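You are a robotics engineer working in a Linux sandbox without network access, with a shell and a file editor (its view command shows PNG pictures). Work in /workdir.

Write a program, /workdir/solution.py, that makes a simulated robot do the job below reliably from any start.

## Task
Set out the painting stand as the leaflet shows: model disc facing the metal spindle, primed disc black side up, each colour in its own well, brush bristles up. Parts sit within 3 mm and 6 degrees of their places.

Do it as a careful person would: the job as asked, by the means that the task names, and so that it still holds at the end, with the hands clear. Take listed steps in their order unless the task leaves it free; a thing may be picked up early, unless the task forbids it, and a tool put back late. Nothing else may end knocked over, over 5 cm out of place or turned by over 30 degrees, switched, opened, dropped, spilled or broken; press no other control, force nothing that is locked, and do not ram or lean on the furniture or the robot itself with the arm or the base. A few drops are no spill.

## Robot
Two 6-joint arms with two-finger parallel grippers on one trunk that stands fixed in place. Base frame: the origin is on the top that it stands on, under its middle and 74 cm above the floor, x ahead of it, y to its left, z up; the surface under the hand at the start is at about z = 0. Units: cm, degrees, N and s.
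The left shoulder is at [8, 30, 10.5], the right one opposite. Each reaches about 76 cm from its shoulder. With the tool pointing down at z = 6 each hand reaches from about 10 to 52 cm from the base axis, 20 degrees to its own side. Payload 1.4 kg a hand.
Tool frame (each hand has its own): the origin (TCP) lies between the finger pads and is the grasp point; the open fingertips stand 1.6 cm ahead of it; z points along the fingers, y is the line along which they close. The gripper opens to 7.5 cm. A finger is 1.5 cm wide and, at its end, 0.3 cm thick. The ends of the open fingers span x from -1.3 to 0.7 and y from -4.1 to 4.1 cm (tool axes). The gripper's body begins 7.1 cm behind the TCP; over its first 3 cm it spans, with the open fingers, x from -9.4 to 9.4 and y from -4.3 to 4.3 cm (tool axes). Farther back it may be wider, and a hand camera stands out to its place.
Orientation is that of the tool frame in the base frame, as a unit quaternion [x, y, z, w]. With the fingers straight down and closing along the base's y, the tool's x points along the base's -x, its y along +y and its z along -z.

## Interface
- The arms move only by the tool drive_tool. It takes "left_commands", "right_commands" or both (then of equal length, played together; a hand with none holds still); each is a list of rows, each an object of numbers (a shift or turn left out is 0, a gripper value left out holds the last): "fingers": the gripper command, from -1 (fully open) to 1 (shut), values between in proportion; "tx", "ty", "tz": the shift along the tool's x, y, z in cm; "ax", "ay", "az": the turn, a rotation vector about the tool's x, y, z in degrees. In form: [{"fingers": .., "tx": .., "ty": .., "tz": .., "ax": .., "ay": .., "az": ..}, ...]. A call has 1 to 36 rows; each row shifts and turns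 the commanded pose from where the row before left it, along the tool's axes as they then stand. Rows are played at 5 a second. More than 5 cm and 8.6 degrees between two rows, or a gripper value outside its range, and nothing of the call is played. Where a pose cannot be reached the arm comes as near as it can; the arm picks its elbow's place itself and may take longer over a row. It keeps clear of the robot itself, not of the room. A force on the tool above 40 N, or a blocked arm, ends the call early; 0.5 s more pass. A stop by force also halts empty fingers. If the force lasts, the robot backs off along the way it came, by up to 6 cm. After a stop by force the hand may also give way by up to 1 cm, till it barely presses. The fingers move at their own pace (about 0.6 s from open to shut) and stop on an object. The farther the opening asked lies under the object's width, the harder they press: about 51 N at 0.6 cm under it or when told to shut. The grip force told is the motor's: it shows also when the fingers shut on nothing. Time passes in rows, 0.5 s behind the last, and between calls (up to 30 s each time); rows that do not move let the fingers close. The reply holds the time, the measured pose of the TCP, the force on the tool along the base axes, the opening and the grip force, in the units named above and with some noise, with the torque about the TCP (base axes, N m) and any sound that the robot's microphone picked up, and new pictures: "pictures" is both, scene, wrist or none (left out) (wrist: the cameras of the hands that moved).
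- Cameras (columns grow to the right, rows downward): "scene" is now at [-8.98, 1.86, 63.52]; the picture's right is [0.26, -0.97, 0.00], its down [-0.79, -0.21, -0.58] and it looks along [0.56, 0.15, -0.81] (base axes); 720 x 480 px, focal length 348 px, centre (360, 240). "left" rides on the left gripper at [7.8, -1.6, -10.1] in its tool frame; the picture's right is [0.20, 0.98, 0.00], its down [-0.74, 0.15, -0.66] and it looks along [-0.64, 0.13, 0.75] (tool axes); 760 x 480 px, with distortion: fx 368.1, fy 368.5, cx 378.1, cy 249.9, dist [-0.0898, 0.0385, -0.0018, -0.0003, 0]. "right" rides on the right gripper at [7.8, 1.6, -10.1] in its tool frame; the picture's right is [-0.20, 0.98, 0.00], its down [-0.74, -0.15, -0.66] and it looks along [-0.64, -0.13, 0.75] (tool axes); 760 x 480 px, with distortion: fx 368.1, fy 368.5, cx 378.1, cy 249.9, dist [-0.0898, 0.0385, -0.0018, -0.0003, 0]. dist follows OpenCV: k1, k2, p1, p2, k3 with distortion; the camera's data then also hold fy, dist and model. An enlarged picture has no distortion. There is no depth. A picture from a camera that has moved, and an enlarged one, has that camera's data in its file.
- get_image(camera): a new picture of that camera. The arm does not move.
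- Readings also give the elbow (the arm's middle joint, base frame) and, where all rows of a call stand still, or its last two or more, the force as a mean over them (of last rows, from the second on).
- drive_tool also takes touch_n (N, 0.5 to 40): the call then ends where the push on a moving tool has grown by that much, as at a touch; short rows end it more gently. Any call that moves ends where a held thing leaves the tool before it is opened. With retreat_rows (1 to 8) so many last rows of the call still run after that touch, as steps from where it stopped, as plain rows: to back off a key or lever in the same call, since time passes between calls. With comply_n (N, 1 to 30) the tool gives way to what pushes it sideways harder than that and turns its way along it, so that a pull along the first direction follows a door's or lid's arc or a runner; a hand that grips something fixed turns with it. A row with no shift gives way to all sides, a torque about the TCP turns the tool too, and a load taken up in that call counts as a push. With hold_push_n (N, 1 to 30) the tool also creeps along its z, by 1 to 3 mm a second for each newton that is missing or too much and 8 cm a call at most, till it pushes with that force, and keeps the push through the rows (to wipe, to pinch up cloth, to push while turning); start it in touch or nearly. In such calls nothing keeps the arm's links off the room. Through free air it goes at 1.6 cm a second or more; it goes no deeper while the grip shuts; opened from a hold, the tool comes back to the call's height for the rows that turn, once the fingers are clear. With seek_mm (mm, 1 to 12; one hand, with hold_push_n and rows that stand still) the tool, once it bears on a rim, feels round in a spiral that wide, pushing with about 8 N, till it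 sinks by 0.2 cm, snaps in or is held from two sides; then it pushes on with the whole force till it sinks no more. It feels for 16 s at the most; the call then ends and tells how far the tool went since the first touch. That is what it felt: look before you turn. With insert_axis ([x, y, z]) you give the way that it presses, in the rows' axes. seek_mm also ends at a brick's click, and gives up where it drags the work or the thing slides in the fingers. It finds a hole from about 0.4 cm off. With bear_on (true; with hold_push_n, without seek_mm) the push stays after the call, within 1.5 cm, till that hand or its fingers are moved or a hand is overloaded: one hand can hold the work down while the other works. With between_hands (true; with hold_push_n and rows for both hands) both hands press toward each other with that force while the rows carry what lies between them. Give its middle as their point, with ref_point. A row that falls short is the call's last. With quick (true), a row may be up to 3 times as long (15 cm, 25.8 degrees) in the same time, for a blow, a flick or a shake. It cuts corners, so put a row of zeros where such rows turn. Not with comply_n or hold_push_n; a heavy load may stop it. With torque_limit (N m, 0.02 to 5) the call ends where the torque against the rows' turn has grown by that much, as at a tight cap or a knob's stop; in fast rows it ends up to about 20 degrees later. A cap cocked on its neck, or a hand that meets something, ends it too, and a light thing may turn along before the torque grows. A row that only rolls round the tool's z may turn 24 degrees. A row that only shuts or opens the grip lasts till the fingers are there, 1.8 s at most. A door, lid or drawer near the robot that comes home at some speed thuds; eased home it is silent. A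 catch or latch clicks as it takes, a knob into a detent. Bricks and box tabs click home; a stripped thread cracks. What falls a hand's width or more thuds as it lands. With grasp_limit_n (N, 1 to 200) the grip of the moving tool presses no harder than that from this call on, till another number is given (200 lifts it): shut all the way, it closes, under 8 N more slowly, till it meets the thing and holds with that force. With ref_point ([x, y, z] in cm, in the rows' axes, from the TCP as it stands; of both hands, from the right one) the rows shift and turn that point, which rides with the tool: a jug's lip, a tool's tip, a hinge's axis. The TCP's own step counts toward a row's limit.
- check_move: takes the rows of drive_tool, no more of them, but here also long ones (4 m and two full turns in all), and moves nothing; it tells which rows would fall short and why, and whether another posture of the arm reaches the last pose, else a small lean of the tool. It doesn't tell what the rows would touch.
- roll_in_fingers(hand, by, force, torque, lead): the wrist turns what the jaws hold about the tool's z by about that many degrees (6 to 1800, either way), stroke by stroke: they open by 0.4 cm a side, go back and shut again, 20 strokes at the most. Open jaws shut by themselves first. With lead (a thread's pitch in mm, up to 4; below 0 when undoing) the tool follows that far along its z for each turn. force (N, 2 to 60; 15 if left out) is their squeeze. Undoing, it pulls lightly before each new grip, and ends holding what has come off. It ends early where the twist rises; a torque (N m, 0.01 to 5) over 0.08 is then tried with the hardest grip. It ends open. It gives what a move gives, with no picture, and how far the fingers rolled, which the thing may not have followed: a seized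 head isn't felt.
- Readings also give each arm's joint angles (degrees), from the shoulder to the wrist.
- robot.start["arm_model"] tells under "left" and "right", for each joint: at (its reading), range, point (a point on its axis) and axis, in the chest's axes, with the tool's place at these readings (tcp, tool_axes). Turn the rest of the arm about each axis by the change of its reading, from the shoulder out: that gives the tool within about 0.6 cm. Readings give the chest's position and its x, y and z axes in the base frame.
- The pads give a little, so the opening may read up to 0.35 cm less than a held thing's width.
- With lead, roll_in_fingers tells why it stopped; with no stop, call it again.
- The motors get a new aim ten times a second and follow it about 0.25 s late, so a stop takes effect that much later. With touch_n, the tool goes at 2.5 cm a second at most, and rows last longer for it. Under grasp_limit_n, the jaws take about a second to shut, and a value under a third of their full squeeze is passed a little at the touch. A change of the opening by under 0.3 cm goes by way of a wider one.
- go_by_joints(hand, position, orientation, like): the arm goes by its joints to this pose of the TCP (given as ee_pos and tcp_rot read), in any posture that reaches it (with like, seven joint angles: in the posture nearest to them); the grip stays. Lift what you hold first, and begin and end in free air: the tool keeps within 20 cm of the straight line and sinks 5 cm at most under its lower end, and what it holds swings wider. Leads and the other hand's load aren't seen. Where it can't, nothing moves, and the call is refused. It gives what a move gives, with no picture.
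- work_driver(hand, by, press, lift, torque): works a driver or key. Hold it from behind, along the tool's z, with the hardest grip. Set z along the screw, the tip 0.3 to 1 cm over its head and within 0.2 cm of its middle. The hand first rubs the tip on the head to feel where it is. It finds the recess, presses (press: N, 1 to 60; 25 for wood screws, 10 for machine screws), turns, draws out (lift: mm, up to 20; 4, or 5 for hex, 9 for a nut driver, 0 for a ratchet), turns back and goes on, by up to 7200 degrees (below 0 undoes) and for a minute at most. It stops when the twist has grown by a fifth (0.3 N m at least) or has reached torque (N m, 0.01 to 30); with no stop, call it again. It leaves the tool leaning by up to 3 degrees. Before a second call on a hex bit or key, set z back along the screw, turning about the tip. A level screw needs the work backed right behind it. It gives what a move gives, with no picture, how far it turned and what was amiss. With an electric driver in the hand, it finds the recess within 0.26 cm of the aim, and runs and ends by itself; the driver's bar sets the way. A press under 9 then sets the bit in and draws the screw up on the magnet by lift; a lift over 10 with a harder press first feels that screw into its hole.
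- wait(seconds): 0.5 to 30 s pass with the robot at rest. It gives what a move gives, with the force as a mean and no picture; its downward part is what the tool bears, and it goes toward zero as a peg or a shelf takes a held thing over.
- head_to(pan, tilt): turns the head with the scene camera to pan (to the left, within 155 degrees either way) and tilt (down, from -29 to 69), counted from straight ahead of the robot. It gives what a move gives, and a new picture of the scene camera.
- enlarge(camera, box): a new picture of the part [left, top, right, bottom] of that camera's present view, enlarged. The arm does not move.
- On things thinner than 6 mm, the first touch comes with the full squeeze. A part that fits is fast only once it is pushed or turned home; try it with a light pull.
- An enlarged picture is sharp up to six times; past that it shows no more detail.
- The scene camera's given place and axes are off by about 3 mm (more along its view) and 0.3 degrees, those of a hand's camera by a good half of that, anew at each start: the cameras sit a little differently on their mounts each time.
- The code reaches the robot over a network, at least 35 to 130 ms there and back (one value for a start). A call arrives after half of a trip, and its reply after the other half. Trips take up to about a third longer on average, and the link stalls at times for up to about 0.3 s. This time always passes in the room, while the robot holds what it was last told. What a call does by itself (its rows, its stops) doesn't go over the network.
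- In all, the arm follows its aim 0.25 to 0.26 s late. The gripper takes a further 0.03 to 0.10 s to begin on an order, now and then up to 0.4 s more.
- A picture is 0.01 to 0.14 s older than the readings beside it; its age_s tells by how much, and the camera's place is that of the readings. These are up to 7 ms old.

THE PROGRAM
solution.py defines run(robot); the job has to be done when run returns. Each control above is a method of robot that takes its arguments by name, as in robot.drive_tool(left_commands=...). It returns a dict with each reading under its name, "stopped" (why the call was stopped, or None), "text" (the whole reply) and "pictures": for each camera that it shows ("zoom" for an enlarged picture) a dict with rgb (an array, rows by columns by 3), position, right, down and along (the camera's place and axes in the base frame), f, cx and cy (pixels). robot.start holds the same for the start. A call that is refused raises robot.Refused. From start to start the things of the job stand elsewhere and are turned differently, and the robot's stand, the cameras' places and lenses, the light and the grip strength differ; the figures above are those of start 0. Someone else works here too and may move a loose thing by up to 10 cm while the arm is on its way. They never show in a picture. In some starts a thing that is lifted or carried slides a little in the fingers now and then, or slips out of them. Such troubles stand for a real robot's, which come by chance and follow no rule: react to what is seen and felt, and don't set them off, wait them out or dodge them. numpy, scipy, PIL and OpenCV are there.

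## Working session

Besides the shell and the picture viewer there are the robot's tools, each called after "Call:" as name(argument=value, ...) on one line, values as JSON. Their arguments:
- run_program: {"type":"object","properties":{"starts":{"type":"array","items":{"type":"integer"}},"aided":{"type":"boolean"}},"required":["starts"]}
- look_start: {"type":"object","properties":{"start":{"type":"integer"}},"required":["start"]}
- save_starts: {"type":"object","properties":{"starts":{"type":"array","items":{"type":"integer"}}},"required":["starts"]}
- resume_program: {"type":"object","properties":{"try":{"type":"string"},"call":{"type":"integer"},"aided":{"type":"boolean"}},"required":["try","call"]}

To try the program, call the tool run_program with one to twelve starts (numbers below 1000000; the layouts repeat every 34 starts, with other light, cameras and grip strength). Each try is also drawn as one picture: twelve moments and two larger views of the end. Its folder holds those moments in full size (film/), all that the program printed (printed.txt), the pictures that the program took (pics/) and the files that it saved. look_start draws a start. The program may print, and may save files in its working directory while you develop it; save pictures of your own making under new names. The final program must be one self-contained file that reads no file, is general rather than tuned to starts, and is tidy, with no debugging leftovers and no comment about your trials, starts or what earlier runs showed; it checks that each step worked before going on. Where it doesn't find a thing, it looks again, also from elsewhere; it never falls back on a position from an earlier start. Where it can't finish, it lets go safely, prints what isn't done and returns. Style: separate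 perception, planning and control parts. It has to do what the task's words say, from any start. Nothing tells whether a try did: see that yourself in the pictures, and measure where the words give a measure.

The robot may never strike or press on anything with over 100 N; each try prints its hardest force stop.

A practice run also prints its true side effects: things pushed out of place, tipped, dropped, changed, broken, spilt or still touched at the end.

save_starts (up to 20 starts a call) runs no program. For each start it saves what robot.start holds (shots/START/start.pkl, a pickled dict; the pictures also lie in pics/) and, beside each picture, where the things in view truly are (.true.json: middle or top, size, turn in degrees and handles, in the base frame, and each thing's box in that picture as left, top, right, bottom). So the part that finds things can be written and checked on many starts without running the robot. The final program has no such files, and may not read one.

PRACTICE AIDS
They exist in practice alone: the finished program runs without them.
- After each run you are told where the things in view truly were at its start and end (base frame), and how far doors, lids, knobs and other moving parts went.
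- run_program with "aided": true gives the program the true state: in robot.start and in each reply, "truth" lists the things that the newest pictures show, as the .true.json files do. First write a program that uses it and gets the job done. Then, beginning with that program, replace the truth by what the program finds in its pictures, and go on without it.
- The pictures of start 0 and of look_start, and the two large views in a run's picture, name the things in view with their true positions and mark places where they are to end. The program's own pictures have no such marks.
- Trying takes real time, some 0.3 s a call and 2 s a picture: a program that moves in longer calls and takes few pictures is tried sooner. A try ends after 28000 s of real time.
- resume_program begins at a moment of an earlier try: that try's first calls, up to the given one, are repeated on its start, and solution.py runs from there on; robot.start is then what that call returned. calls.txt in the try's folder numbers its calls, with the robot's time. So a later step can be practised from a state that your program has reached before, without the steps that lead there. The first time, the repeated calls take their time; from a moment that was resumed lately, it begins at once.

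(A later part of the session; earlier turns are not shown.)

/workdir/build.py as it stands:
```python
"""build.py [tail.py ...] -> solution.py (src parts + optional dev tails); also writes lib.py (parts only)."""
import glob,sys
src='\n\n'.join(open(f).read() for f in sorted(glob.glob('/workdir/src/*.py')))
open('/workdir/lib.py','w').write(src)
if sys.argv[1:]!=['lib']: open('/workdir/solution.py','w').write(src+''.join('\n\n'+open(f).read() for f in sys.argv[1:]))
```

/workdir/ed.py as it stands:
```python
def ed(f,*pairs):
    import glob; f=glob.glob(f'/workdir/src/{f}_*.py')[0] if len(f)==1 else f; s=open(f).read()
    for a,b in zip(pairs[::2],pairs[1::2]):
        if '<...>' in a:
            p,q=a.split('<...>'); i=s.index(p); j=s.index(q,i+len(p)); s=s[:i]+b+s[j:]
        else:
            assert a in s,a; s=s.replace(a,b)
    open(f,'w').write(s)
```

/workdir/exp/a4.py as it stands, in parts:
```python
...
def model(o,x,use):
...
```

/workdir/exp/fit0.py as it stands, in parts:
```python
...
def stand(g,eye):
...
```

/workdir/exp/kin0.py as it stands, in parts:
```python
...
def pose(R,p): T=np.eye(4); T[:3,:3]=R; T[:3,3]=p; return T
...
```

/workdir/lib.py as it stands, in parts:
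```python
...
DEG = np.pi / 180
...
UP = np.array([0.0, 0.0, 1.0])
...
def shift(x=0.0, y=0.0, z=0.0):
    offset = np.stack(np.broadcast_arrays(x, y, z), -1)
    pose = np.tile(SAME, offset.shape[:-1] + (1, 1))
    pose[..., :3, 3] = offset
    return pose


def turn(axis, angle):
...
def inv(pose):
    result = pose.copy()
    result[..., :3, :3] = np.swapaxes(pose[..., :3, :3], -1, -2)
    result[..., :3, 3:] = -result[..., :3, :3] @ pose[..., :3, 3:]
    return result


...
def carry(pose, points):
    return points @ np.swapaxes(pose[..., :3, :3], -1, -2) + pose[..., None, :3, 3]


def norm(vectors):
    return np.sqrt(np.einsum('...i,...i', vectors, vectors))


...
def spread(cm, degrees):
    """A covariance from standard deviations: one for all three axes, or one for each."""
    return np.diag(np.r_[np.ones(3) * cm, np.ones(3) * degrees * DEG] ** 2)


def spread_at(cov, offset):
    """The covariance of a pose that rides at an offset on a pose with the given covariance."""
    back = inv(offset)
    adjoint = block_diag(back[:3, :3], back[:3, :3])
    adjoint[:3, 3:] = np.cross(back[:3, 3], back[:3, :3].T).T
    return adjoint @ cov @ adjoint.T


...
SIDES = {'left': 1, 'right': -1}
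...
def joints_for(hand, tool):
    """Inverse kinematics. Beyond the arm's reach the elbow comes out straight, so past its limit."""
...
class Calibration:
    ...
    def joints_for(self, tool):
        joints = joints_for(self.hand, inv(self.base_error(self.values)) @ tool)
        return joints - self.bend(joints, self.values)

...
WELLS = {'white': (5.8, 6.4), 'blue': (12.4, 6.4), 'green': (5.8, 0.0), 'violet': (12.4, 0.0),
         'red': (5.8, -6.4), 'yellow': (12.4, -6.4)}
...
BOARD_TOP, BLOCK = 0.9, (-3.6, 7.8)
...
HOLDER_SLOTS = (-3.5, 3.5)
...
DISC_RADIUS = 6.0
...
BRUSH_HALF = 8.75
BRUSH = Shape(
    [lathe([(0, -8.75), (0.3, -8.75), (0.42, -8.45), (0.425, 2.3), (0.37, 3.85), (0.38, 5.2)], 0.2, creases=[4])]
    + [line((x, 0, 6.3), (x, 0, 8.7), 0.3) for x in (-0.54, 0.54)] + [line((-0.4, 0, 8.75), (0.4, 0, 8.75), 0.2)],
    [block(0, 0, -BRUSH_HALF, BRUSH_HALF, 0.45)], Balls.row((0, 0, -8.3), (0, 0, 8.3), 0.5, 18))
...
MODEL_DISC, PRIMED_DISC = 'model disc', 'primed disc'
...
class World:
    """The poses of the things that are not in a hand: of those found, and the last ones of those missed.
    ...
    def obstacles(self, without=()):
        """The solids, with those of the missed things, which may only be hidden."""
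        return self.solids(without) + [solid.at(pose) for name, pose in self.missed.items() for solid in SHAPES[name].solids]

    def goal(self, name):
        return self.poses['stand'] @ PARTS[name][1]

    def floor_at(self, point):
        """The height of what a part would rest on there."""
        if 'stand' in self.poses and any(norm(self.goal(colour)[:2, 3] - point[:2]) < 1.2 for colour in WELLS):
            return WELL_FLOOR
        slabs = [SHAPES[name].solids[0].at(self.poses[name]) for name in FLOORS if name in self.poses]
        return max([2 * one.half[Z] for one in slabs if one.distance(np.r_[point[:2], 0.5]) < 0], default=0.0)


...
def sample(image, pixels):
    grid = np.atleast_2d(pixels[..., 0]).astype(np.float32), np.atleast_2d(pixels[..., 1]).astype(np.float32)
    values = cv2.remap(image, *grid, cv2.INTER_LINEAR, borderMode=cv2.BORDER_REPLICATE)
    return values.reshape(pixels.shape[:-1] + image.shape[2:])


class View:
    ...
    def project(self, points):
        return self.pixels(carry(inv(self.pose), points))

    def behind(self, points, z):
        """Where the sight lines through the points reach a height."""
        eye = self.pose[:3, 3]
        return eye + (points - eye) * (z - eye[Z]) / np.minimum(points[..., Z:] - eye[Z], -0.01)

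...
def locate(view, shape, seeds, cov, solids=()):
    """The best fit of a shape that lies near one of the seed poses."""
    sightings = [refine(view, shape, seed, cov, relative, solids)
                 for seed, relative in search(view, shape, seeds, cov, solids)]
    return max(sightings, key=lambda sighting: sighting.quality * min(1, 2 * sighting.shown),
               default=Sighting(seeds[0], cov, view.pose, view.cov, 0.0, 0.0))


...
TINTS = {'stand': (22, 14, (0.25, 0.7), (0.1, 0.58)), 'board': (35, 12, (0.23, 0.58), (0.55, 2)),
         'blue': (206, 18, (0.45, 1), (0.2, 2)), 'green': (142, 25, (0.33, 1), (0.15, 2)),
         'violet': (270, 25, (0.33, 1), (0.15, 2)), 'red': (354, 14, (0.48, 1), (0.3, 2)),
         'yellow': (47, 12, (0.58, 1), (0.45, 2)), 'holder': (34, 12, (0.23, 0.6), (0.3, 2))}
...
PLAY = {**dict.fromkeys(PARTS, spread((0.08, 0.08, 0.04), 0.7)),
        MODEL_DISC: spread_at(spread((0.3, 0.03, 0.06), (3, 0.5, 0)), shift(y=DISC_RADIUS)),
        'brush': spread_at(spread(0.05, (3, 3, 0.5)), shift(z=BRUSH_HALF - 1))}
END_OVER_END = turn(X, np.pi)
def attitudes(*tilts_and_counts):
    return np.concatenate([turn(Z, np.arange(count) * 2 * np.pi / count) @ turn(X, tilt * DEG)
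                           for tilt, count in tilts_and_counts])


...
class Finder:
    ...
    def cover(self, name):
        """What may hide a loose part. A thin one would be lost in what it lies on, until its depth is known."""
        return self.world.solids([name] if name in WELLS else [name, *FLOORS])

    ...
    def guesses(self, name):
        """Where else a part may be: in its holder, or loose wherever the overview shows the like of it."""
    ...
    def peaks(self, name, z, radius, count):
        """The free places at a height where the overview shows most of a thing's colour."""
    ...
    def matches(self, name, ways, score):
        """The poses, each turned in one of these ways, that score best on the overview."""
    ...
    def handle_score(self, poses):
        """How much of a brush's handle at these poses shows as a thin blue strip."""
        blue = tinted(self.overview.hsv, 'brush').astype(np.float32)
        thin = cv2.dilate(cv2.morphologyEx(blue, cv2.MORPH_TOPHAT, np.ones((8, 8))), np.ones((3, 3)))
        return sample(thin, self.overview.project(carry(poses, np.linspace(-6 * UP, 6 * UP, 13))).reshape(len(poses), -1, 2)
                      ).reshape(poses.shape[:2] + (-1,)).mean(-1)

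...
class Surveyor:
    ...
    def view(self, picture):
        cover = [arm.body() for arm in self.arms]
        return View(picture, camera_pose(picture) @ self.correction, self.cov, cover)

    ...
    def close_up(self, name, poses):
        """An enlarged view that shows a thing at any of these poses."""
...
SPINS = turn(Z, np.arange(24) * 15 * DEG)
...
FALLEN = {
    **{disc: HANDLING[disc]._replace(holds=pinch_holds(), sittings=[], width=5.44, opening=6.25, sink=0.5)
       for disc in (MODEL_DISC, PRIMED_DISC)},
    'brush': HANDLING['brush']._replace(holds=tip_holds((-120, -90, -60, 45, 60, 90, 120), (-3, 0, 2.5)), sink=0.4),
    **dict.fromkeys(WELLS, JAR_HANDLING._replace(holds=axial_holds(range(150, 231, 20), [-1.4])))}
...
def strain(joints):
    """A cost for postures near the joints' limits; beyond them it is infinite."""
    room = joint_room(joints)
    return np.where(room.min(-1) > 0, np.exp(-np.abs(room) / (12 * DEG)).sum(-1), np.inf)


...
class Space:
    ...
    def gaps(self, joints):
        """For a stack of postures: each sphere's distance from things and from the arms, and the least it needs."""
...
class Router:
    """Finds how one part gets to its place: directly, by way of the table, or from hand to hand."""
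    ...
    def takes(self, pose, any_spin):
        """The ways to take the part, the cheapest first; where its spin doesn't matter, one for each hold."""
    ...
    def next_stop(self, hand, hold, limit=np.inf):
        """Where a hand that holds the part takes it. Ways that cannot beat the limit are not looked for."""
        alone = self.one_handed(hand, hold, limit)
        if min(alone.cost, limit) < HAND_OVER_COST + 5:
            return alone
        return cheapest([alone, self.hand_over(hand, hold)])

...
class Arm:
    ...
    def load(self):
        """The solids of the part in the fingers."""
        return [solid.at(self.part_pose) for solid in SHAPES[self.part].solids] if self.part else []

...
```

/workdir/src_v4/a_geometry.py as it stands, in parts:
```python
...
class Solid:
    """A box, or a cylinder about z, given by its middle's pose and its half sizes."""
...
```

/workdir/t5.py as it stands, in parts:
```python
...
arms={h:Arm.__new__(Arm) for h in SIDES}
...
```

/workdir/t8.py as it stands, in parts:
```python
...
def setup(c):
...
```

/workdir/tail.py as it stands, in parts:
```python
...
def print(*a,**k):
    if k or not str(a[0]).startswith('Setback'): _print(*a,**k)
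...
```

```bash
cd /workdir && cp -r src src_v5 && export OMP_NUM_THREADS=1 && cat src/d_fitting.py && cat t5.py | head -60
```

```text
# ======================================================================================
# Perception: fitting a shape to a picture
# ======================================================================================

# Quality is the share of the visible edges that the picture bears out; shown is the visible share.
Sighting = namedtuple('Sighting', 'pose cov camera camera_cov quality shown')
EDGE_DIRECTIONS = 8


def camera_pose(picture):
    left, _, right = np.linalg.svd(np.c_[picture['right'], picture['down'], picture['along']])
    pose = shift(*picture['position'])
    pose[:3, :3] = left @ right
    return pose


def sample(image, pixels):
    grid = np.atleast_2d(pixels[..., 0]).astype(np.float32), np.atleast_2d(pixels[..., 1]).astype(np.float32)
    values = cv2.remap(image, *grid, cv2.INTER_LINEAR, borderMode=cv2.BORDER_REPLICATE)
    return values.reshape(pixels.shape[:-1] + image.shape[2:])


class View:
    """A picture, the pose of its camera with that pose's covariance, and the arms in its way."""

    def __init__(self, picture, pose, cov, cover):
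        self.rgb, self.pose, self.cov, self.cover = picture['rgb'], pose, cov, list(cover)
        self.size = np.array(self.rgb.shape[1::-1])
        self.focal = np.array([picture['f'], picture.get('fy', picture['f'])])
        self.centre = np.array([picture['cx'], picture['cy']]) - 0.5
        self.distortion = picture.get('dist')
        self.edge_levels, self.colours, self.hsv = {}, None, None

    def from_pose(self, pose, cov):
        """The same picture with another estimate of its camera."""
        view = copy(self)
        view.pose, view.cov, view.cover = pose, cov, [body.at(pose @ inv(self.pose)) for body in self.cover]
        return view

    def pixels(self, points):
        """Pixels of points that are given in the camera's axes."""
        flat = points[..., :2] / np.maximum(points[..., 2:], 0.5)
        if self.distortion is not None:
            k1, k2, p1, p2 = self.distortion[:4]
            square = (flat ** 2).sum(-1, keepdims=True)
            flat = flat * (1 + square * (k1 + square * k2) + 2 * flat @ [[p2], [p1]]) + square * [p2, p1]
        return flat * self.focal + self.centre

    def project(self, points):
        return self.pixels(carry(inv(self.pose), points))

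    def behind(self, points, z):
        """Where the sight lines through the points reach a height."""
        eye = self.pose[:3, 3]
        return eye + (points - eye) * (z - eye[Z]) / np.minimum(points[..., Z:] - eye[Z], -0.01)

    def sees(self, points, solids=()):
        local = carry(inv(self.pose), points)
        pixels = self.pixels(local)
        shows = (local[:, 2] > 2) & (pixels > 3).all(1) & (pixels < self.size - 4).all(1)
        for bodies, margin in ((self.cover, 0.15), (solids, -0.06)):
            for body in bodies:
                shows[shows] = ~body.hides(self.pose[:3, 3], points[shows], margin)
        return shows

    def visible_edges(self, shape, relative, solids):
        """The edges that show of a shape with this pose in the camera's axes, and their share."""
        points, ways = shape.edges(inv(relative)[:3, 3])
        shows = self.sees(carry(self.pose @ relative, points), solids)
        return points[shows], ways[shows], shows.mean()

    def outline(self, relative, points, ways):
        """Pixels of edge points, and the edges' directions in the picture."""
        pixels = self.pixels(carry(relative, points))
        return pixels, unit(self.pixels(carry(relative, points + 0.01 * ways)) - pixels)

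    def balance_on(self, points):
        """Takes the colour that shows at these points of the table as a light grey."""
        grey = np.median(sample(self.rgb, self.project(points)) if len(points) else self.rgb.reshape(-1, 3), 0)
        self.colours = cv2.GaussianBlur((self.rgb * 0.7 / grey).astype(np.float32), (0, 0), 0.8)
        self.hsv = cv2.cvtColor(self.colours, cv2.COLOR_RGB2HSV)

    @cached_property
    def lab(self):
        lab = cv2.cvtColor(self.rgb.astype(np.float32) / 255, cv2.COLOR_RGB2Lab)
        return cv2.GaussianBlur(lab, (0, 0), 0.8) * np.float32([1, 1.3, 1.3])

    @cached_property
    def faintest_edge(self):
        return max(0.7, 1.6 * np.median(norm(self.lab[::4, 1::4] - self.lab[::4, ::4])))

    @cached_property
    def edge_maps(self):
        """For each direction, how surely an edge runs that way through each pixel."""
        dx, dy = (cv2.Sobel(self.lab, -1, *order, scale=1 / 8) for order in ((1, 0), (0, 1)))
        xx, xy, yy = (np.einsum('ijk,ijk->ij', a, b) for a, b in ((dx, dx), (dx, dy), (dy, dy)))
        angles = np.arange(EDGE_DIRECTIONS, dtype=np.float32)[:, None, None] * np.pi / EDGE_DIRECTIONS
        c, s = np.cos(angles), np.sin(angles)
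        across = np.sqrt(np.abs(xx * s * s - 2 * c * s * xy + yy * c * c))
        strength = across - 1.5 * np.roll(across, EDGE_DIRECTIONS // 2, 0)
        return np.clip(strength / self.faintest_edge / 2 - 0.4, 0, 1)

    def edge_score(self, pixels, ways, level):
        """How well outlines agree with the picture's edges, within about 2 ** level pixels."""
        cell = 2 ** level
        if level not in self.edge_levels:
            maps = np.dstack([cv2.resize(one, tuple(self.size // cell), interpolation=cv2.INTER_AREA)
                              for one in self.edge_maps])
            maps = np.minimum(cv2.GaussianBlur(maps, (0, 0), 1.0) * cell * 1.3, 1)
            self.edge_levels[level] = np.pad(maps - 0.6 * maps.mean(2, keepdims=True), ((1, 1), (1, 1), (0, 0)))
        maps = self.edge_levels[level]
        cells = np.clip((pixels + 0.5) * (self.size // cell) / self.size + 1, 0, self.size // cell + 1).astype(int)
        turns = np.rint(np.arctan2(ways[..., 1], ways[..., 0]) / np.pi * EDGE_DIRECTIONS).astype(int)
        return maps[cells[..., 1], cells[..., 0], turns % EDGE_DIRECTIONS].mean(-1)

    def nearest_edges(self, pixels, ways, reach):
        """How far across each outline point the picture has an edge, and whether it has one."""
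        steps = np.arange(-reach - 1, reach + 1.01, 0.5)
        across = pixels[:, None] + steps[:, None] * (ways[:, None, ::-1] * [1, -1])
        profiles = np.mean([sample(self.lab, across + k * ways[:, None]) for k in (-2, -1, 0, 1, 2)], 0)
        slopes = norm(profiles[:, 2:] - profiles[:, :-2]) / self.faintest_edge
        before, here, after = slopes[:, :-2], slopes[:, 1:-1], slopes[:, 2:]
        peaks = (here > before) & (here >= after) & (here > 1)
        best = np.arange(len(pixels)), (peaks * np.minimum(here, 5) * np.exp(-(steps[2:-2] / reach) ** 2)).argmax(1)
        bend = np.minimum(before[best] - 2 * here[best] + after[best], -1e-6)
        return steps[2:-2][best[1]] + np.clip((before[best] - after[best]) / bend, -1, 1) / 4, peaks[best]


def search(view, shape, seeds, cov, solids):
    """Samples ever closer round the seeds. Gives the best few, each with its pose in the camera's axes."""
    rng = np.random.default_rng(0)
    trials = [(0.0, seed, inv(view.pose) @ seed) for seed in seeds] * int(np.ceil(3 / len(seeds)))
    for scale in 0.55 ** np.arange(8):
        results, scatter = [], 0
        for _, seed, relative in trials:
            points, ways, shown = view.visible_edges(shape, relative, solids)
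            if len(points) < 12:
                continue
            thinned = slice(None, None, len(points) // 120 + 1)
            steps = scale * rng.multivariate_normal(np.zeros(6), cov + spread_at(view.cov, relative), 300)
            steps[0] = 0
            steps[:, 5] *= shape.balls is None
            poses = relative @ twist(steps)
            pixels, ways = view.outline(poses, points[thinned], ways[thinned])
            scatter = scatter or np.median(norm(pixels - pixels[0]))
            scores = view.edge_score(pixels, ways, int(np.clip(np.log2(scatter / 2.5), 0, 4)))
            results.append((scores.max() * min(1, 2 * shown), seed, poses[scores.argmax()]))
        trials = sorted(results, key=lambda result: -result[0])[:max(3, len(results) * 6 // 10)]
        if scatter < 3:
            break
    return [trial[1:] for trial in trials[:4]]


def refine(view, shape, seed, cov, relative, solids):
    """Draws the outline onto the picture's edges by moving both the thing and the camera."""
    prior = block_diag(cov, view.cov) + 1e-10 * np.eye(12)
    state, nudges = np.zeros(12), np.vstack([np.zeros(12), 1e-5 * np.eye(12)])
    for reach in (6, 4, 3, 3):
        points, ways, shown = view.visible_edges(shape, relative, solids)
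        if len(points) < 12:
            return Sighting(seed, cov, view.pose, view.cov, 0.0, shown)
        pixels, ways = view.outline(relative, points, ways)
        offsets, found = view.nearest_edges(pixels, ways, reach)
        error = np.hypot(0.35, 0.02 * view.focal[0] / carry(relative, points)[:, 2])
        misses = offsets
        for _ in range(4):
            states = state + nudges
            poses = inv(view.pose @ twist(states[:, 6:])) @ seed @ twist(states[:, :6])
            moved = ((view.pixels(carry(poses, points)) - pixels) * ways[:, ::-1] * [1, -1]).sum(-1)
            slopes = (moved[1:] - moved[0]) / 1e-5
            weights = found / (error ** 2 + (misses * 2 / reach) ** 2) * min(1, 25 / len(points))
            posterior = np.linalg.inv((slopes * weights) @ slopes.T + np.linalg.inv(prior))
            step = posterior @ (slopes @ (weights * (offsets - moved[0])) - np.linalg.solve(prior, state))
            state, misses = state + step, offsets - moved[0] - step @ slopes
        pose, camera = seed @ twist(state[:6]), view.pose @ twist(state[6:])
        relative = inv(camera) @ pose
    strain = max(0.0, state @ np.linalg.solve(prior, state) - 12) / 100
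    quality = np.mean(found / (1 + (misses / error / 2) ** 4)) - strain
    return Sighting(pose, posterior[:6, :6], camera, posterior[6:, 6:], quality, shown)


def locate(view, shape, seeds, cov, solids=()):
    """The best fit of a shape that lies near one of the seed poses."""
    sightings = [refine(view, shape, seed, cov, relative, solids)
                 for seed, relative in search(view, shape, seeds, cov, solids)]
    return max(sightings, key=lambda sighting: sighting.quality * min(1, 2 * sighting.shown),
               default=Sighting(seeds[0], cov, view.pose, view.cov, 0.0, 0.0))
from dev import *
import types
def mount(h):
    d=pickle.load(open('shots/0/start.pkl','rb')); P=shift(*d[h+'_ee_pos']); P[:3,:3]=Rotation.from_quat(d[h+'_tcp_rot']).as_matrix(); return inv(P)@camera_pose(d['pictures'][h])
arms={h:Arm.__new__(Arm) for h in SIDES}
for h,a in arms.items(): a.__dict__.update(hand=h,calibration=Calibration(h,mount(h)),balked=[],width=7.5,drift=SAME,joints=PARKED,part=None)
def layout(st):
    T={}
    for c in ('left','right','scene'): T.update(truths(json.load(open(f'shots/{st}/pics/000_{c}.true.json'))['things']))
    if 'leaflet' not in T: T['leaflet']=shift(59.5,-18.8 if st==32 else -8.,0.)@turn(Z,-82*DEG)@shift(y=-9.55)
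    for n,y in((MODEL_DISC,3.75),(PRIMED_DISC,-3.25)): T[n]=T['holder']@shift(0,y,7.)@turn(X,87*DEG)
    for c in WELLS:
        if .3<T[c][2,2]<.99:
            l=(inv(T['board'])@T[c])[:2,3]; k=abs(l).argmax(); o=T['board'][:3,k]*np.sign(l[k]); T[c]=along(T[c][:3,3],UP+.31*o)
    W=World(); W.poses=T; W.fence_in(); return W
if __name__=='__main__':
  for st in map(int,sys.argv[1:]):
    W=layout(st); out=[]; t0=time.time()
    for n in PARTS:
        a,hd=plan_pick_up(W,arms,n,[]); R=hd and Router(W,arms,n,hd,[]); s=f'{n[:2]} {a.cost:.0f}'
        if np.isfinite(a.cost):
            b=R.next_stop(a.hand,a.hold); s+='c'*(hd is CRAMPED)+a.hand[0].upper()+('h' if b.partner is not None else 't' if apart(b.pose,W.goal(n))[0]>1 else '')
        out.append(s); W.poses[n]=W.goal(n)
    print(st,' '.join(out),f'{time.time()-t0:.0f}s',flush=True)
```

```bash
cd /workdir && export OMP_NUM_THREADS=1 && cat > a34.py <<'E'
from t8 import *
ims=[]
for c in pickle.load(open('drops.pkl','rb')):
    if c['name']!='brush' or c['true'][2]>20: continue
    W,S,F=setup(c); v=S.overview; p=v.project(c['true'][None,:3])[0]
    im=np.ascontiguousarray(v.rgb.copy())
    out=[]
    for seeds,cov in F.guesses('brush'):
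        if len(seeds)==1: continue
        z=S.close_up('brush',seeds); s=locate(z,BRUSH,seeds,cov,F.cover('brush'))
        out.append(f"[{norm(seeds[0][:3,3]-c['true'][:3]):.0f}->{norm(s.pose[:3,3]-c['true'][:3]):.1f} q{s.quality:.2f} sh{s.shown:.2f}]")
    print(c['s'],c['true'],*out)
    x,y=np.clip(p.astype(int),(60,45),(660,435)); ims.append(cv2.resize(im[y-45:y+45,x-60:x+60],None,fx=3,fy=3,interpolation=cv2.INTER_CUBIC))
ims+= [ims[0]*0]*(8-len(ims))
cv2.imwrite('v/m.png',np.vstack([np.hstack(ims[:4]),np.hstack(ims[4:])])[:,:,::-1])
E
python3 a34.py
```

```text
Traceback (most recent call last):
  File "/workdir/a34.py", line 5, in <module>
    W,S,F=setup(c); v=S.overview; p=v.project(c['true'][None,:3])[0]
                                              ~~~~~~~~~^^^^^^^^^
TypeError: list indices must be integers or slices, not tuple
```

View /workdir/v/m.png

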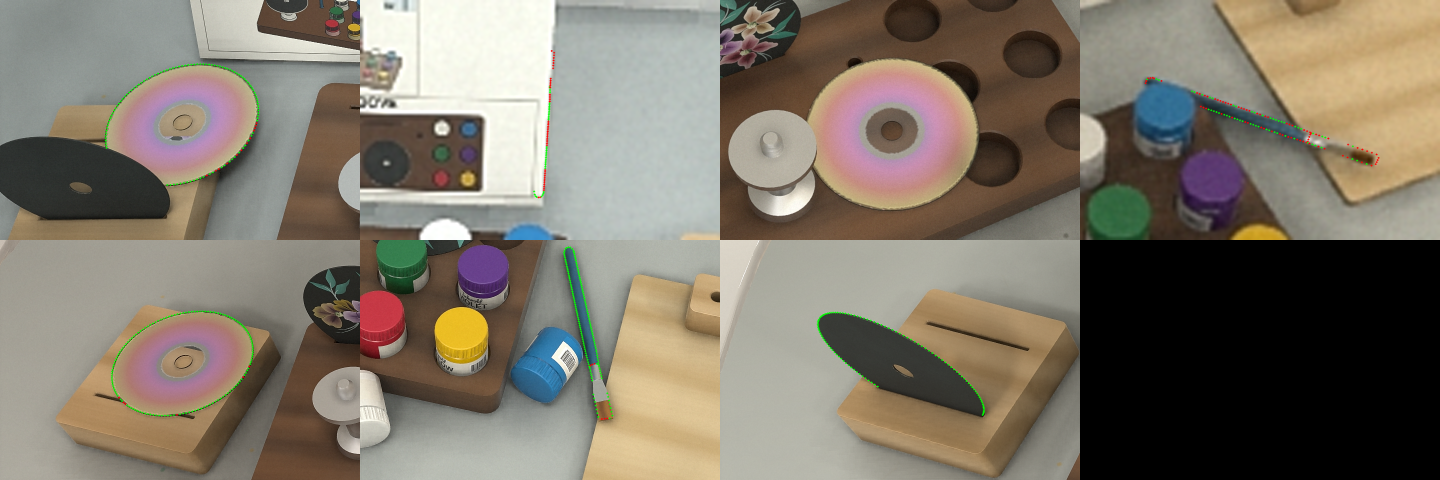

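```bash
cd /workdir && export OMP_NUM_THREADS=1 && sed -i "s/    W,S,F=setup(c);/    c['true']=np.array(c['true']); W,S,F=setup(c);/" a34.py && python3 a34.py
```

```text
117 [30.5 -1.5  3.2  4.  90. ] [13->19.1 q0.51 sh0.52] [5->4.3 q0.24 sh0.71] [11->10.6 q0.31 sh0.76] [61->66.4 q0.23 sh0.65]
119 [ 32.6  -4.6   2.5 163.  100. ] [18->17.2 q0.28 sh0.50] [11->11.1 q0.40 sh0.53] [56->50.2 q0.08 sh1.00] [16->14.8 q0.13 sh0.76]
120 [  46.7   -0.3    0.4 -139.    90. ] [15->19.7 q0.46 sh0.67] [6->12.8 q0.43 sh0.64] [8->9.1 q0.21 sh0.66] [60->69.6 q0.24 sh0.86]
121 [ 30.9 -33.4   1.   -4.   86. ] [9->9.7 q0.15 sh0.59] [9->13.0 q0.24 sh0.53] [5->0.8 q0.65 sh0.84] [14->13.0 q0.47 sh0.79]
124 [ 32.9   6.4   1.  120.   86. ] [13->12.1 q0.25 sh0.52] [19->13.9 q0.12 sh0.56] [59->59.9 q0.31 sh1.00] [54->64.2 q0.19 sh1.00]
128 [ 36.4   6.5   0.8 -67.   88. ] [0->0.7 q0.74 sh1.00] [6->0.3 q0.75 sh1.00] [6->6.7 q0.37 sh0.94] [3->8.5 q0.31 sh0.51]
129 [37.  21.1  3.2 77.  90. ] [13->9.0 q0.52 sh0.35] [8->11.4 q0.31 sh0.84] [75->79.2 q0.27 sh0.93] [74->77.9 q0.08 sh0.90]
```

View /workdir/v/m.png

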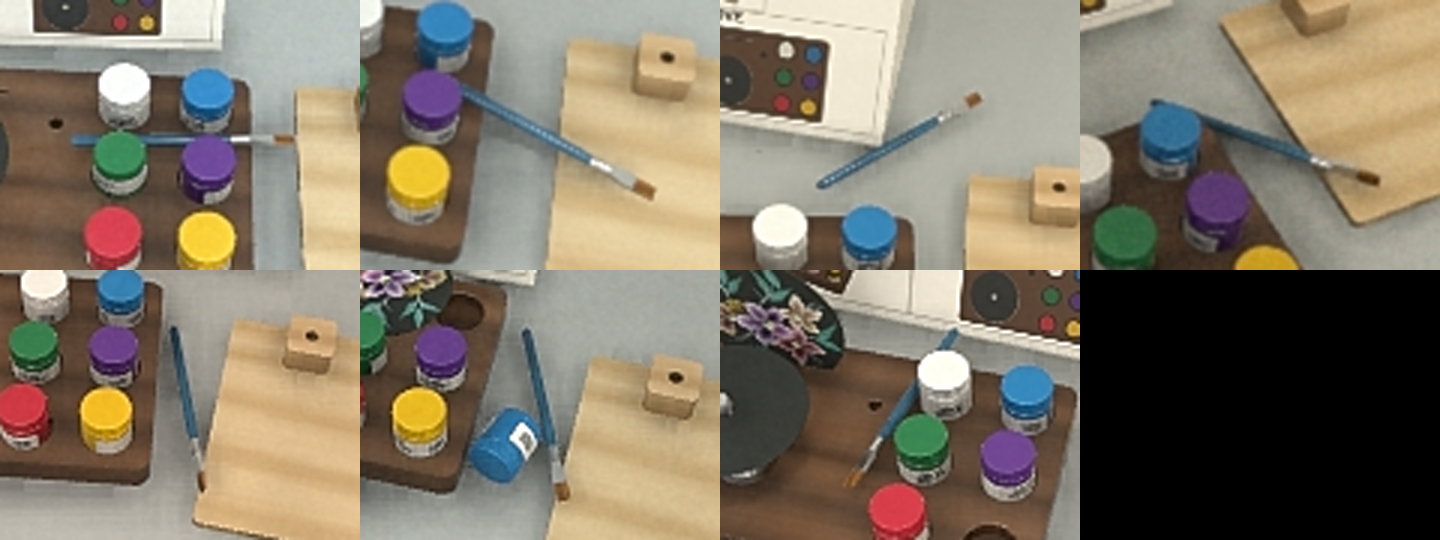

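```bash
cd /workdir && export OMP_NUM_THREADS=1 && cat > e1.py <<'E'
from ed import ed
ed('e', '''def believable(sighting, name):''', '''def blue_strips(view):
    """How far the pixels of a picture stand out as blue strips, rather than as spots or areas."""
    blue = np.maximum(view.colours[..., 2] - view.colours[..., 0], 0) / np.maximum(view.colours[..., 2], 0.3)
    spot = cv2.getStructuringElement(cv2.MORPH_ELLIPSE, (int(view.focal[0] / view.pose[Z, 3]) * 2 + 1,) * 2)
    around = cv2.dilate(cv2.morphologyEx(blue, cv2.MORPH_OPEN, spot), None)
    return cv2.dilate(np.clip((blue - around - 0.08) / 0.15, 0, 1), None, iterations=len(spot) // 8)


def believable(sighting, name):''',
'''    def handle_score(self, poses):<...>.mean(-1)
''', '''    def handle_score(self, poses):
        """How much of a brush's handle with its middle at these poses shows as a blue strip."""
        pixels = self.overview.project(carry(poses, np.linspace(-6 * UP, 6 * UP, 13)))
        return np.mean([sample(self.blue_strips, spots) for spots in np.moveaxis(pixels, -2, 0)], 0)
''',
'''world.obstacles())])
''', '''world.obstacles())])
        self.blue_strips = blue_strips(overview)
''',
'''attitudes((90, 24))[:12]''', '''attitudes((90, 40))[:20]''',
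'''TINTS.update(leaflet=TINTS['stand'], brush=TINTS['blue'])''', '''TINTS['leaflet'] = TINTS['stand']''',
'''== (name == MODEL_DISC)
        return True''', '''== (name == MODEL_DISC)
        return name != 'brush' or pose[Z, Z] > 0.9 or self.handle_score(pose @ shift(z=-2.4)) > 0.25''')
E
python3 e1.py && python3 build.py lib && python3 a34.py
```

```text
Traceback (most recent call last):
  File "/workdir/a34.py", line 1, in <module>
    from t8 import *
  File "/workdir/t8.py", line 2, in <module>
    from t5 import *
  File "/workdir/t5.py", line 1, in <module>
    from dev import *
  File "/workdir/dev.py", line 2, in <module>
    from lib import *
  File "/workdir/lib.py", line 913
    .mean(-1)
    ^
SyntaxError: invalid syntax
```

```bash
cd /workdir && export OMP_NUM_THREADS=1 && cat ed.py && sed -i '/^\.mean(-1)$/d' src/e_survey.py && grep -n -A7 "def handle_score" src/e_survey.py && python3 build.py lib && python3 a34.py
```

```text
def ed(f,*pairs):
    import glob; f=glob.glob(f'/workdir/src/{f}_*.py')[0] if len(f)==1 else f; s=open(f).read()
    for a,b in zip(pairs[::2],pairs[1::2]):
        if '<...>' in a:
            p,q=a.split('<...>'); i=s.index(p); j=s.index(q,i+len(p)); s=s[:i]+b+s[j:]
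        else:
            assert a in s,a; s=s.replace(a,b)
    open(f,'w').write(s)
165:    def handle_score(self, poses):
166-        """How much of a brush's handle with its middle at these poses shows as a blue strip."""
167-        pixels = self.overview.project(carry(poses, np.linspace(-6 * UP, 6 * UP, 13)))
168-        return np.mean([sample(self.blue_strips, spots) for spots in np.moveaxis(pixels, -2, 0)], 0)
169-
170-    def summits(self, name, scores, grid, spacing, count):
171-        """The best places on a map of scores. Those far from the robot count less."""
172-        scores = scores * np.clip(1.8 - norm(grid - (25, 0, 0)) / 70, 0.3, 1)
117 [30.5 -1.5  3.2  4.  90. ] [1->1.4 q0.60 sh0.73] [4->1.7 q0.59 sh0.71] [65->69.4 q0.25 sh0.55] [6->0.7 q0.57 sh0.76]
119 [ 32.6  -4.6   2.5 163.  100. ] [8->1.7 q0.57 sh0.90] [4->2.1 q0.57 sh0.93] [2->1.9 q0.61 sh0.90] [57->51.5 q0.08 sh0.76]
120 [  46.7   -0.3    0.4 -139.    90. ] [1->0.9 q0.76 sh1.00] [5->5.4 q0.76 sh0.96] [5->0.6 q0.73 sh1.00] [42->40.3 q0.38 sh1.00]
121 [ 30.9 -33.4   1.   -4.   86. ] [3->0.2 q0.65 sh0.83] [2->0.3 q0.64 sh0.93] [8->0.4 q0.63 sh0.82] [32->33.3 q0.11 sh0.42]
124 [ 32.9   6.4   1.  120.   86. ] [5->5.0 q0.75 sh1.00] [1->0.4 q0.73 sh1.00] [10->5.4 q0.68 sh1.00] [3->0.6 q0.60 sh1.00]
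128 [ 36.4   6.5   0.8 -67.   88. ] [5->0.9 q0.75 sh1.00] [0->0.7 q0.74 sh1.00] [9->1.8 q0.73 sh1.00] [7->2.4 q0.22 sh0.59]
129 [37.  21.1  3.2 77.  90. ] [5->4.6 q0.55 sh0.72] [2->1.6 q0.56 sh0.86] [11->7.7 q0.57 sh0.62] [7->8.4 q0.19 sh0.47]
```

```bash
cd /workdir && export OMP_NUM_THREADS=1 && cat > e1.py <<'E'
from ed import ed
ed('e', '''    def guesses(self, name):<...>    def rough_guesses''', '''    def guesses(self, name):
        """Where else a part may be: in a seat, or loose wherever the overview shows the like of it."""
        view = self.overview
        if name in WELLS:
            for spot in self.peaks(name, 3.6, 1.3, 8):
                middle = view.behind(spot, self.world.floor_at(spot) + 2.8) - 0.55 * UP
                yield shift(*middle) @ attitudes((0, 2), (18, 5), (90, 10)), spread(0.5, (9, 9, 0))
        elif name == 'brush':
            yield from self.seats(name)
            for pose in self.matches(name, attitudes((90, 40))[:20] @ inv(HANDLE), self.handle_score):
                pose[:3, 3] = view.behind(pose[:3, 3], self.world.floor_at(pose[:3, 3]) + 1)
                yield [pose, pose @ HANDLE @ END_OVER_END @ inv(HANDLE)], spread((0.4, 0.8, 1.5), (5, 4, 0))
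        else:
            yield from self.seats(name)
            for pose in self.matches(name, attitudes((0, 1), (16, 6), (32, 10)), self.rim_score):
                lifts = np.array([view.behind(pose[:3, 3], z) for z in (0.5, 3, 6, 9)]) - pose[:3, 3]
                yield shift(*lifts.T) @ pose, spread((0.7, 0.7, 1), (7, 7, 0))

    def seats(self, name):
        """The seats that a disc or the brush has: where it is kept, and in the stand."""
        poses = self.world.poses
        if name == 'brush' and 'board' in poses:
            yield [poses['board'] @ shift(*BLOCK, 1.1 + BRUSH_HALF)], PLAY[name] + spread(0.08, 0)
        for y in HOLDER_SLOTS if name != 'brush' and 'holder' in poses else ():
            foot, upright = poses['holder'] @ shift(0, y, 1), shift(z=DISC_RADIUS) @ turn(X, 90 * DEG)
            if (inv(foot) @ self.overview.pose)[Y, 3] > 0:
                foot = foot @ turn(Z, np.pi)
            yield [foot @ upright], spread_at(spread(0.15, (3, 0, 1)), upright)
        if 'stand' in poses:
            yield [self.world.goal(name)], PLAY[name]

''',
'''    def handle_score(self, poses):<...>        return np.mean''', '''    def handle_score(self, poses):
        """How much of the handle of a brush at these poses shows as a blue strip."""
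        pixels = self.overview.project(carry(poses @ HANDLE, np.linspace(-6 * UP, 6 * UP, 13)))
''',
'''self.handle_score(pose @ shift(z=-2.4))''', '''self.handle_score(pose)''',
'''        return max(both, key=lambda found: found.quality + 0.08 * found.pose[Z, Z])''',
'''        hints = [self.handle_score(found.pose) if name == 'brush' else 0.08 * found.pose[Z, Z] for found in both]
        return both[np.argmax([found.quality + hint for found, hint in zip(both, hints)])]''')
ed('c', '''BRUSH_HALF = 8.75
''', '''BRUSH_HALF, HANDLE = 8.75, shift(z=-2.4)
''')
E
python3 e1.py && python3 build.py lib && timeout 550 python3 t8.py all plan
```

```text
117 model  [32.0, 35.0, 3.3, -90.0, 180.0] err [-0.16  0.19 -0.1 ] tilt 180 q 0.85 sh 0.81 11 left FALLEN 4s 6s
117 blue [44.2, -19.3, 2.3, 134.0, 0.0] err [-0.43  0.06  0.04] tilt 0 q 0.91 sh 0.75 3 right  1s 0s
117 green [43.7, -16.4, 2.3, 16.0, 180.0] err [-0.53  0.03  0.02] tilt 0 q 0.70 sh 1.00 3 right  1s 0s
117 brush [30.5, -1.5, 3.2, 4.0, 90.0] None  4s 0s
119 red [17.0, 7.3, 2.0, -90.0, 90.0] err [0.17 0.17 0.02] tilt 90 q 0.79 sh 1.00 5 right  1s 0s
119 yellow [18.4, -5.9, 2.3, 144.0, 0.0] err [0.16 0.15 0.08] tilt 0 q 0.88 sh 1.00 2 left  1s 1s
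119 brush [32.6, -4.6, 2.5, 163.0, 100.0] err [-0.4   0.61  0.97] tilt 90 q 0.72 sh 0.87 6 left  2s 0s
120 blue [32.9, -5.1, 2.6, 24.0, 109.0] err [-0.12  0.13  0.12] tilt 109 q 0.89 sh 1.00 12 left  1s 5s
120 red [42.6, -4.0, 2.3, -70.0, 0.0] err [-0.1   0.16 -0.01] tilt 0 q 0.88 sh 1.00 3 left  1s 1s
120 brush [46.7, -0.3, 0.4, -139.0, 90.0] err [-1.6   0.68  1.15] tilt 99 q 0.76 sh 1.00 10 left  2s 9s
121 primed [22.4, -14.6, 2.9, -129.0, 180.0] err [ 0.64 -0.14 -1.4 ] tilt 178 q 0.77 sh 1.00 inf None  3s 0s
121 blue [24.5, -46.9, 2.9, -81.0, 90.0] err [ 0.01  0.13 -0.01] tilt 90 q 0.84 sh 1.00 5 right  1s 0s
121 yellow [23.4, -33.7, 2.3, -138.0, 0.0] err [-0.12  0.15  0.05] tilt 0 q 0.89 sh 1.00 3 right  1s 0s
121 brush [30.9, -33.4, 1.0, -4.0, 86.0] None  4s 0s
124 primed [32.1, 50.9, 3.3, -73.0, 180.0] err [ 0.65 -0.05 -0.14] tilt 180 q 0.93 sh 1.00 inf None  4s 0s
124 red [26.7, 5.7, 2.5, 39.0, 74.0] err [ 0.29 -0.23  0.26] tilt 74 q 0.85 sh 1.00 4 right  1s 0s
124 yellow [15.4, -13.4, 2.3, -26.0, 0.0] err [ 0.42 -0.24  0.06] tilt 0 q 0.87 sh 1.00 3 left  1s 1s
124 brush [32.9, 6.4, 1.0, 120.0, 86.0] err [3.52 0.91 0.48] tilt 109 q 0.83 sh 1.00 9 right FALLEN 2s 8s
127 blue [48.4, -15.2, 2.0, -87.0, 90.0] None  2s 0s
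127 red [59.5, -29.3, 2.0, 86.0, 90.0] None  3s 0s
128 white [48.7, 12.6, 3.8, -56.0, 60.0] err [ 0.34  0.17 -1.61] tilt 40 q 0.80 sh 0.77 4 left CRAMPED 1s 7s
128 blue [31.5, 8.8, 2.0, -107.0, 90.0] err [-0.07 -0.23 -0.01] tilt 90 q 0.84 sh 1.00 inf None  1s 1s
128 brush [36.4, 6.5, 0.8, -67.0, 88.0] err [0.22 0.1  0.52] tilt 80 q 0.75 sh 1.00 11 left FALLEN 1s 6s
129 primed [27.7, 53.2, 7.0, -95.0, 94.0] err [ 0.12 -0.19 -0.08] tilt 94 q 1.00 sh 0.72 9 left  0s 1s
129 white [35.8, 0.4, 3.2, -110.0, 0.0] err [-0.06 -0.14  0.56] tilt 1 q 0.97 sh 1.00 3 left  1s 0s
129 yellow [44.6, 1.4, 2.8, 32.0, 161.0] None  1s 0s
129 brush [37.0, 21.1, 3.2, 77.0, 90.0] None  3s 0s
```

```bash
cd /workdir && export OMP_NUM_THREADS=1 && grep -n -A8 "^def along" src/a_geometry.py && cat > a35.py <<'E'
from t8 import *
P,c=pickle.load(open('v/case_124_pri.pkl','rb')); W=World(); W.poses=P; W.room=Solid(**c['room'])
for h in SIDES: arms[h].calibration.values=c['cal'][h]
n=c['name']; R=Router(W,arms,n,FALLEN[n],[]); print(W.poses[n][:3,3],W.room.half,W.room.pose[:3,3])
st=R.takes(W.poses[n],R.spins_freely); print(len(st),[round(s.cost,1) for s in st[:5]],R.spins_freely)
sp=R.spaces['left']
for hold,_ in R.holds:
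    T=W.poses[n]@SPINS@hold
    if T[0,2,2]>0: continue
    j=sp.model.joints_for(T); ok=np.isfinite(strain(j)); th,ar,nd=sp.gaps(j[ok]); print(ok.sum(),(th/nd).min(1).round(2),(th/nd).argmin(1))
for s in st[:3]: print(R.next_stop(s.hand,s.hold).cost)
E
python3 a35.py
```

```text
90:def along(origin, axis):
91-    """A pose whose z is the axis and whose y is level."""
92-    z = unit(np.asarray(axis, float))
93-    y = unit(np.cross(UP, z) + [0, 1e-7, 0])
94-    pose = shift(*origin)
95-    pose[:3, :3] = np.c_[np.cross(y, z), y, z]
96-    return pose
97-
98-
[32.75 50.85  3.16] [53.02 62.86 37.5 ] [18.02 14.77 37.5 ]
0 [] False
16 [1.   1.   1.   1.   1.   0.98 0.97 0.95 0.94 0.93 0.93 0.93 0.93 0.94 0.99 0.99] [45 45 45 45 45 42 42 42 42 42 42 44 44 44 47 47]
16 [0.99 0.99 0.99 0.99 0.99 0.99 0.99 0.99 0.99 0.99 0.99 0.99 0.94 0.95 0.97 0.99] [42 42 42 42 42 42 42 44 44 44 44 44 45 45 45 42]
```

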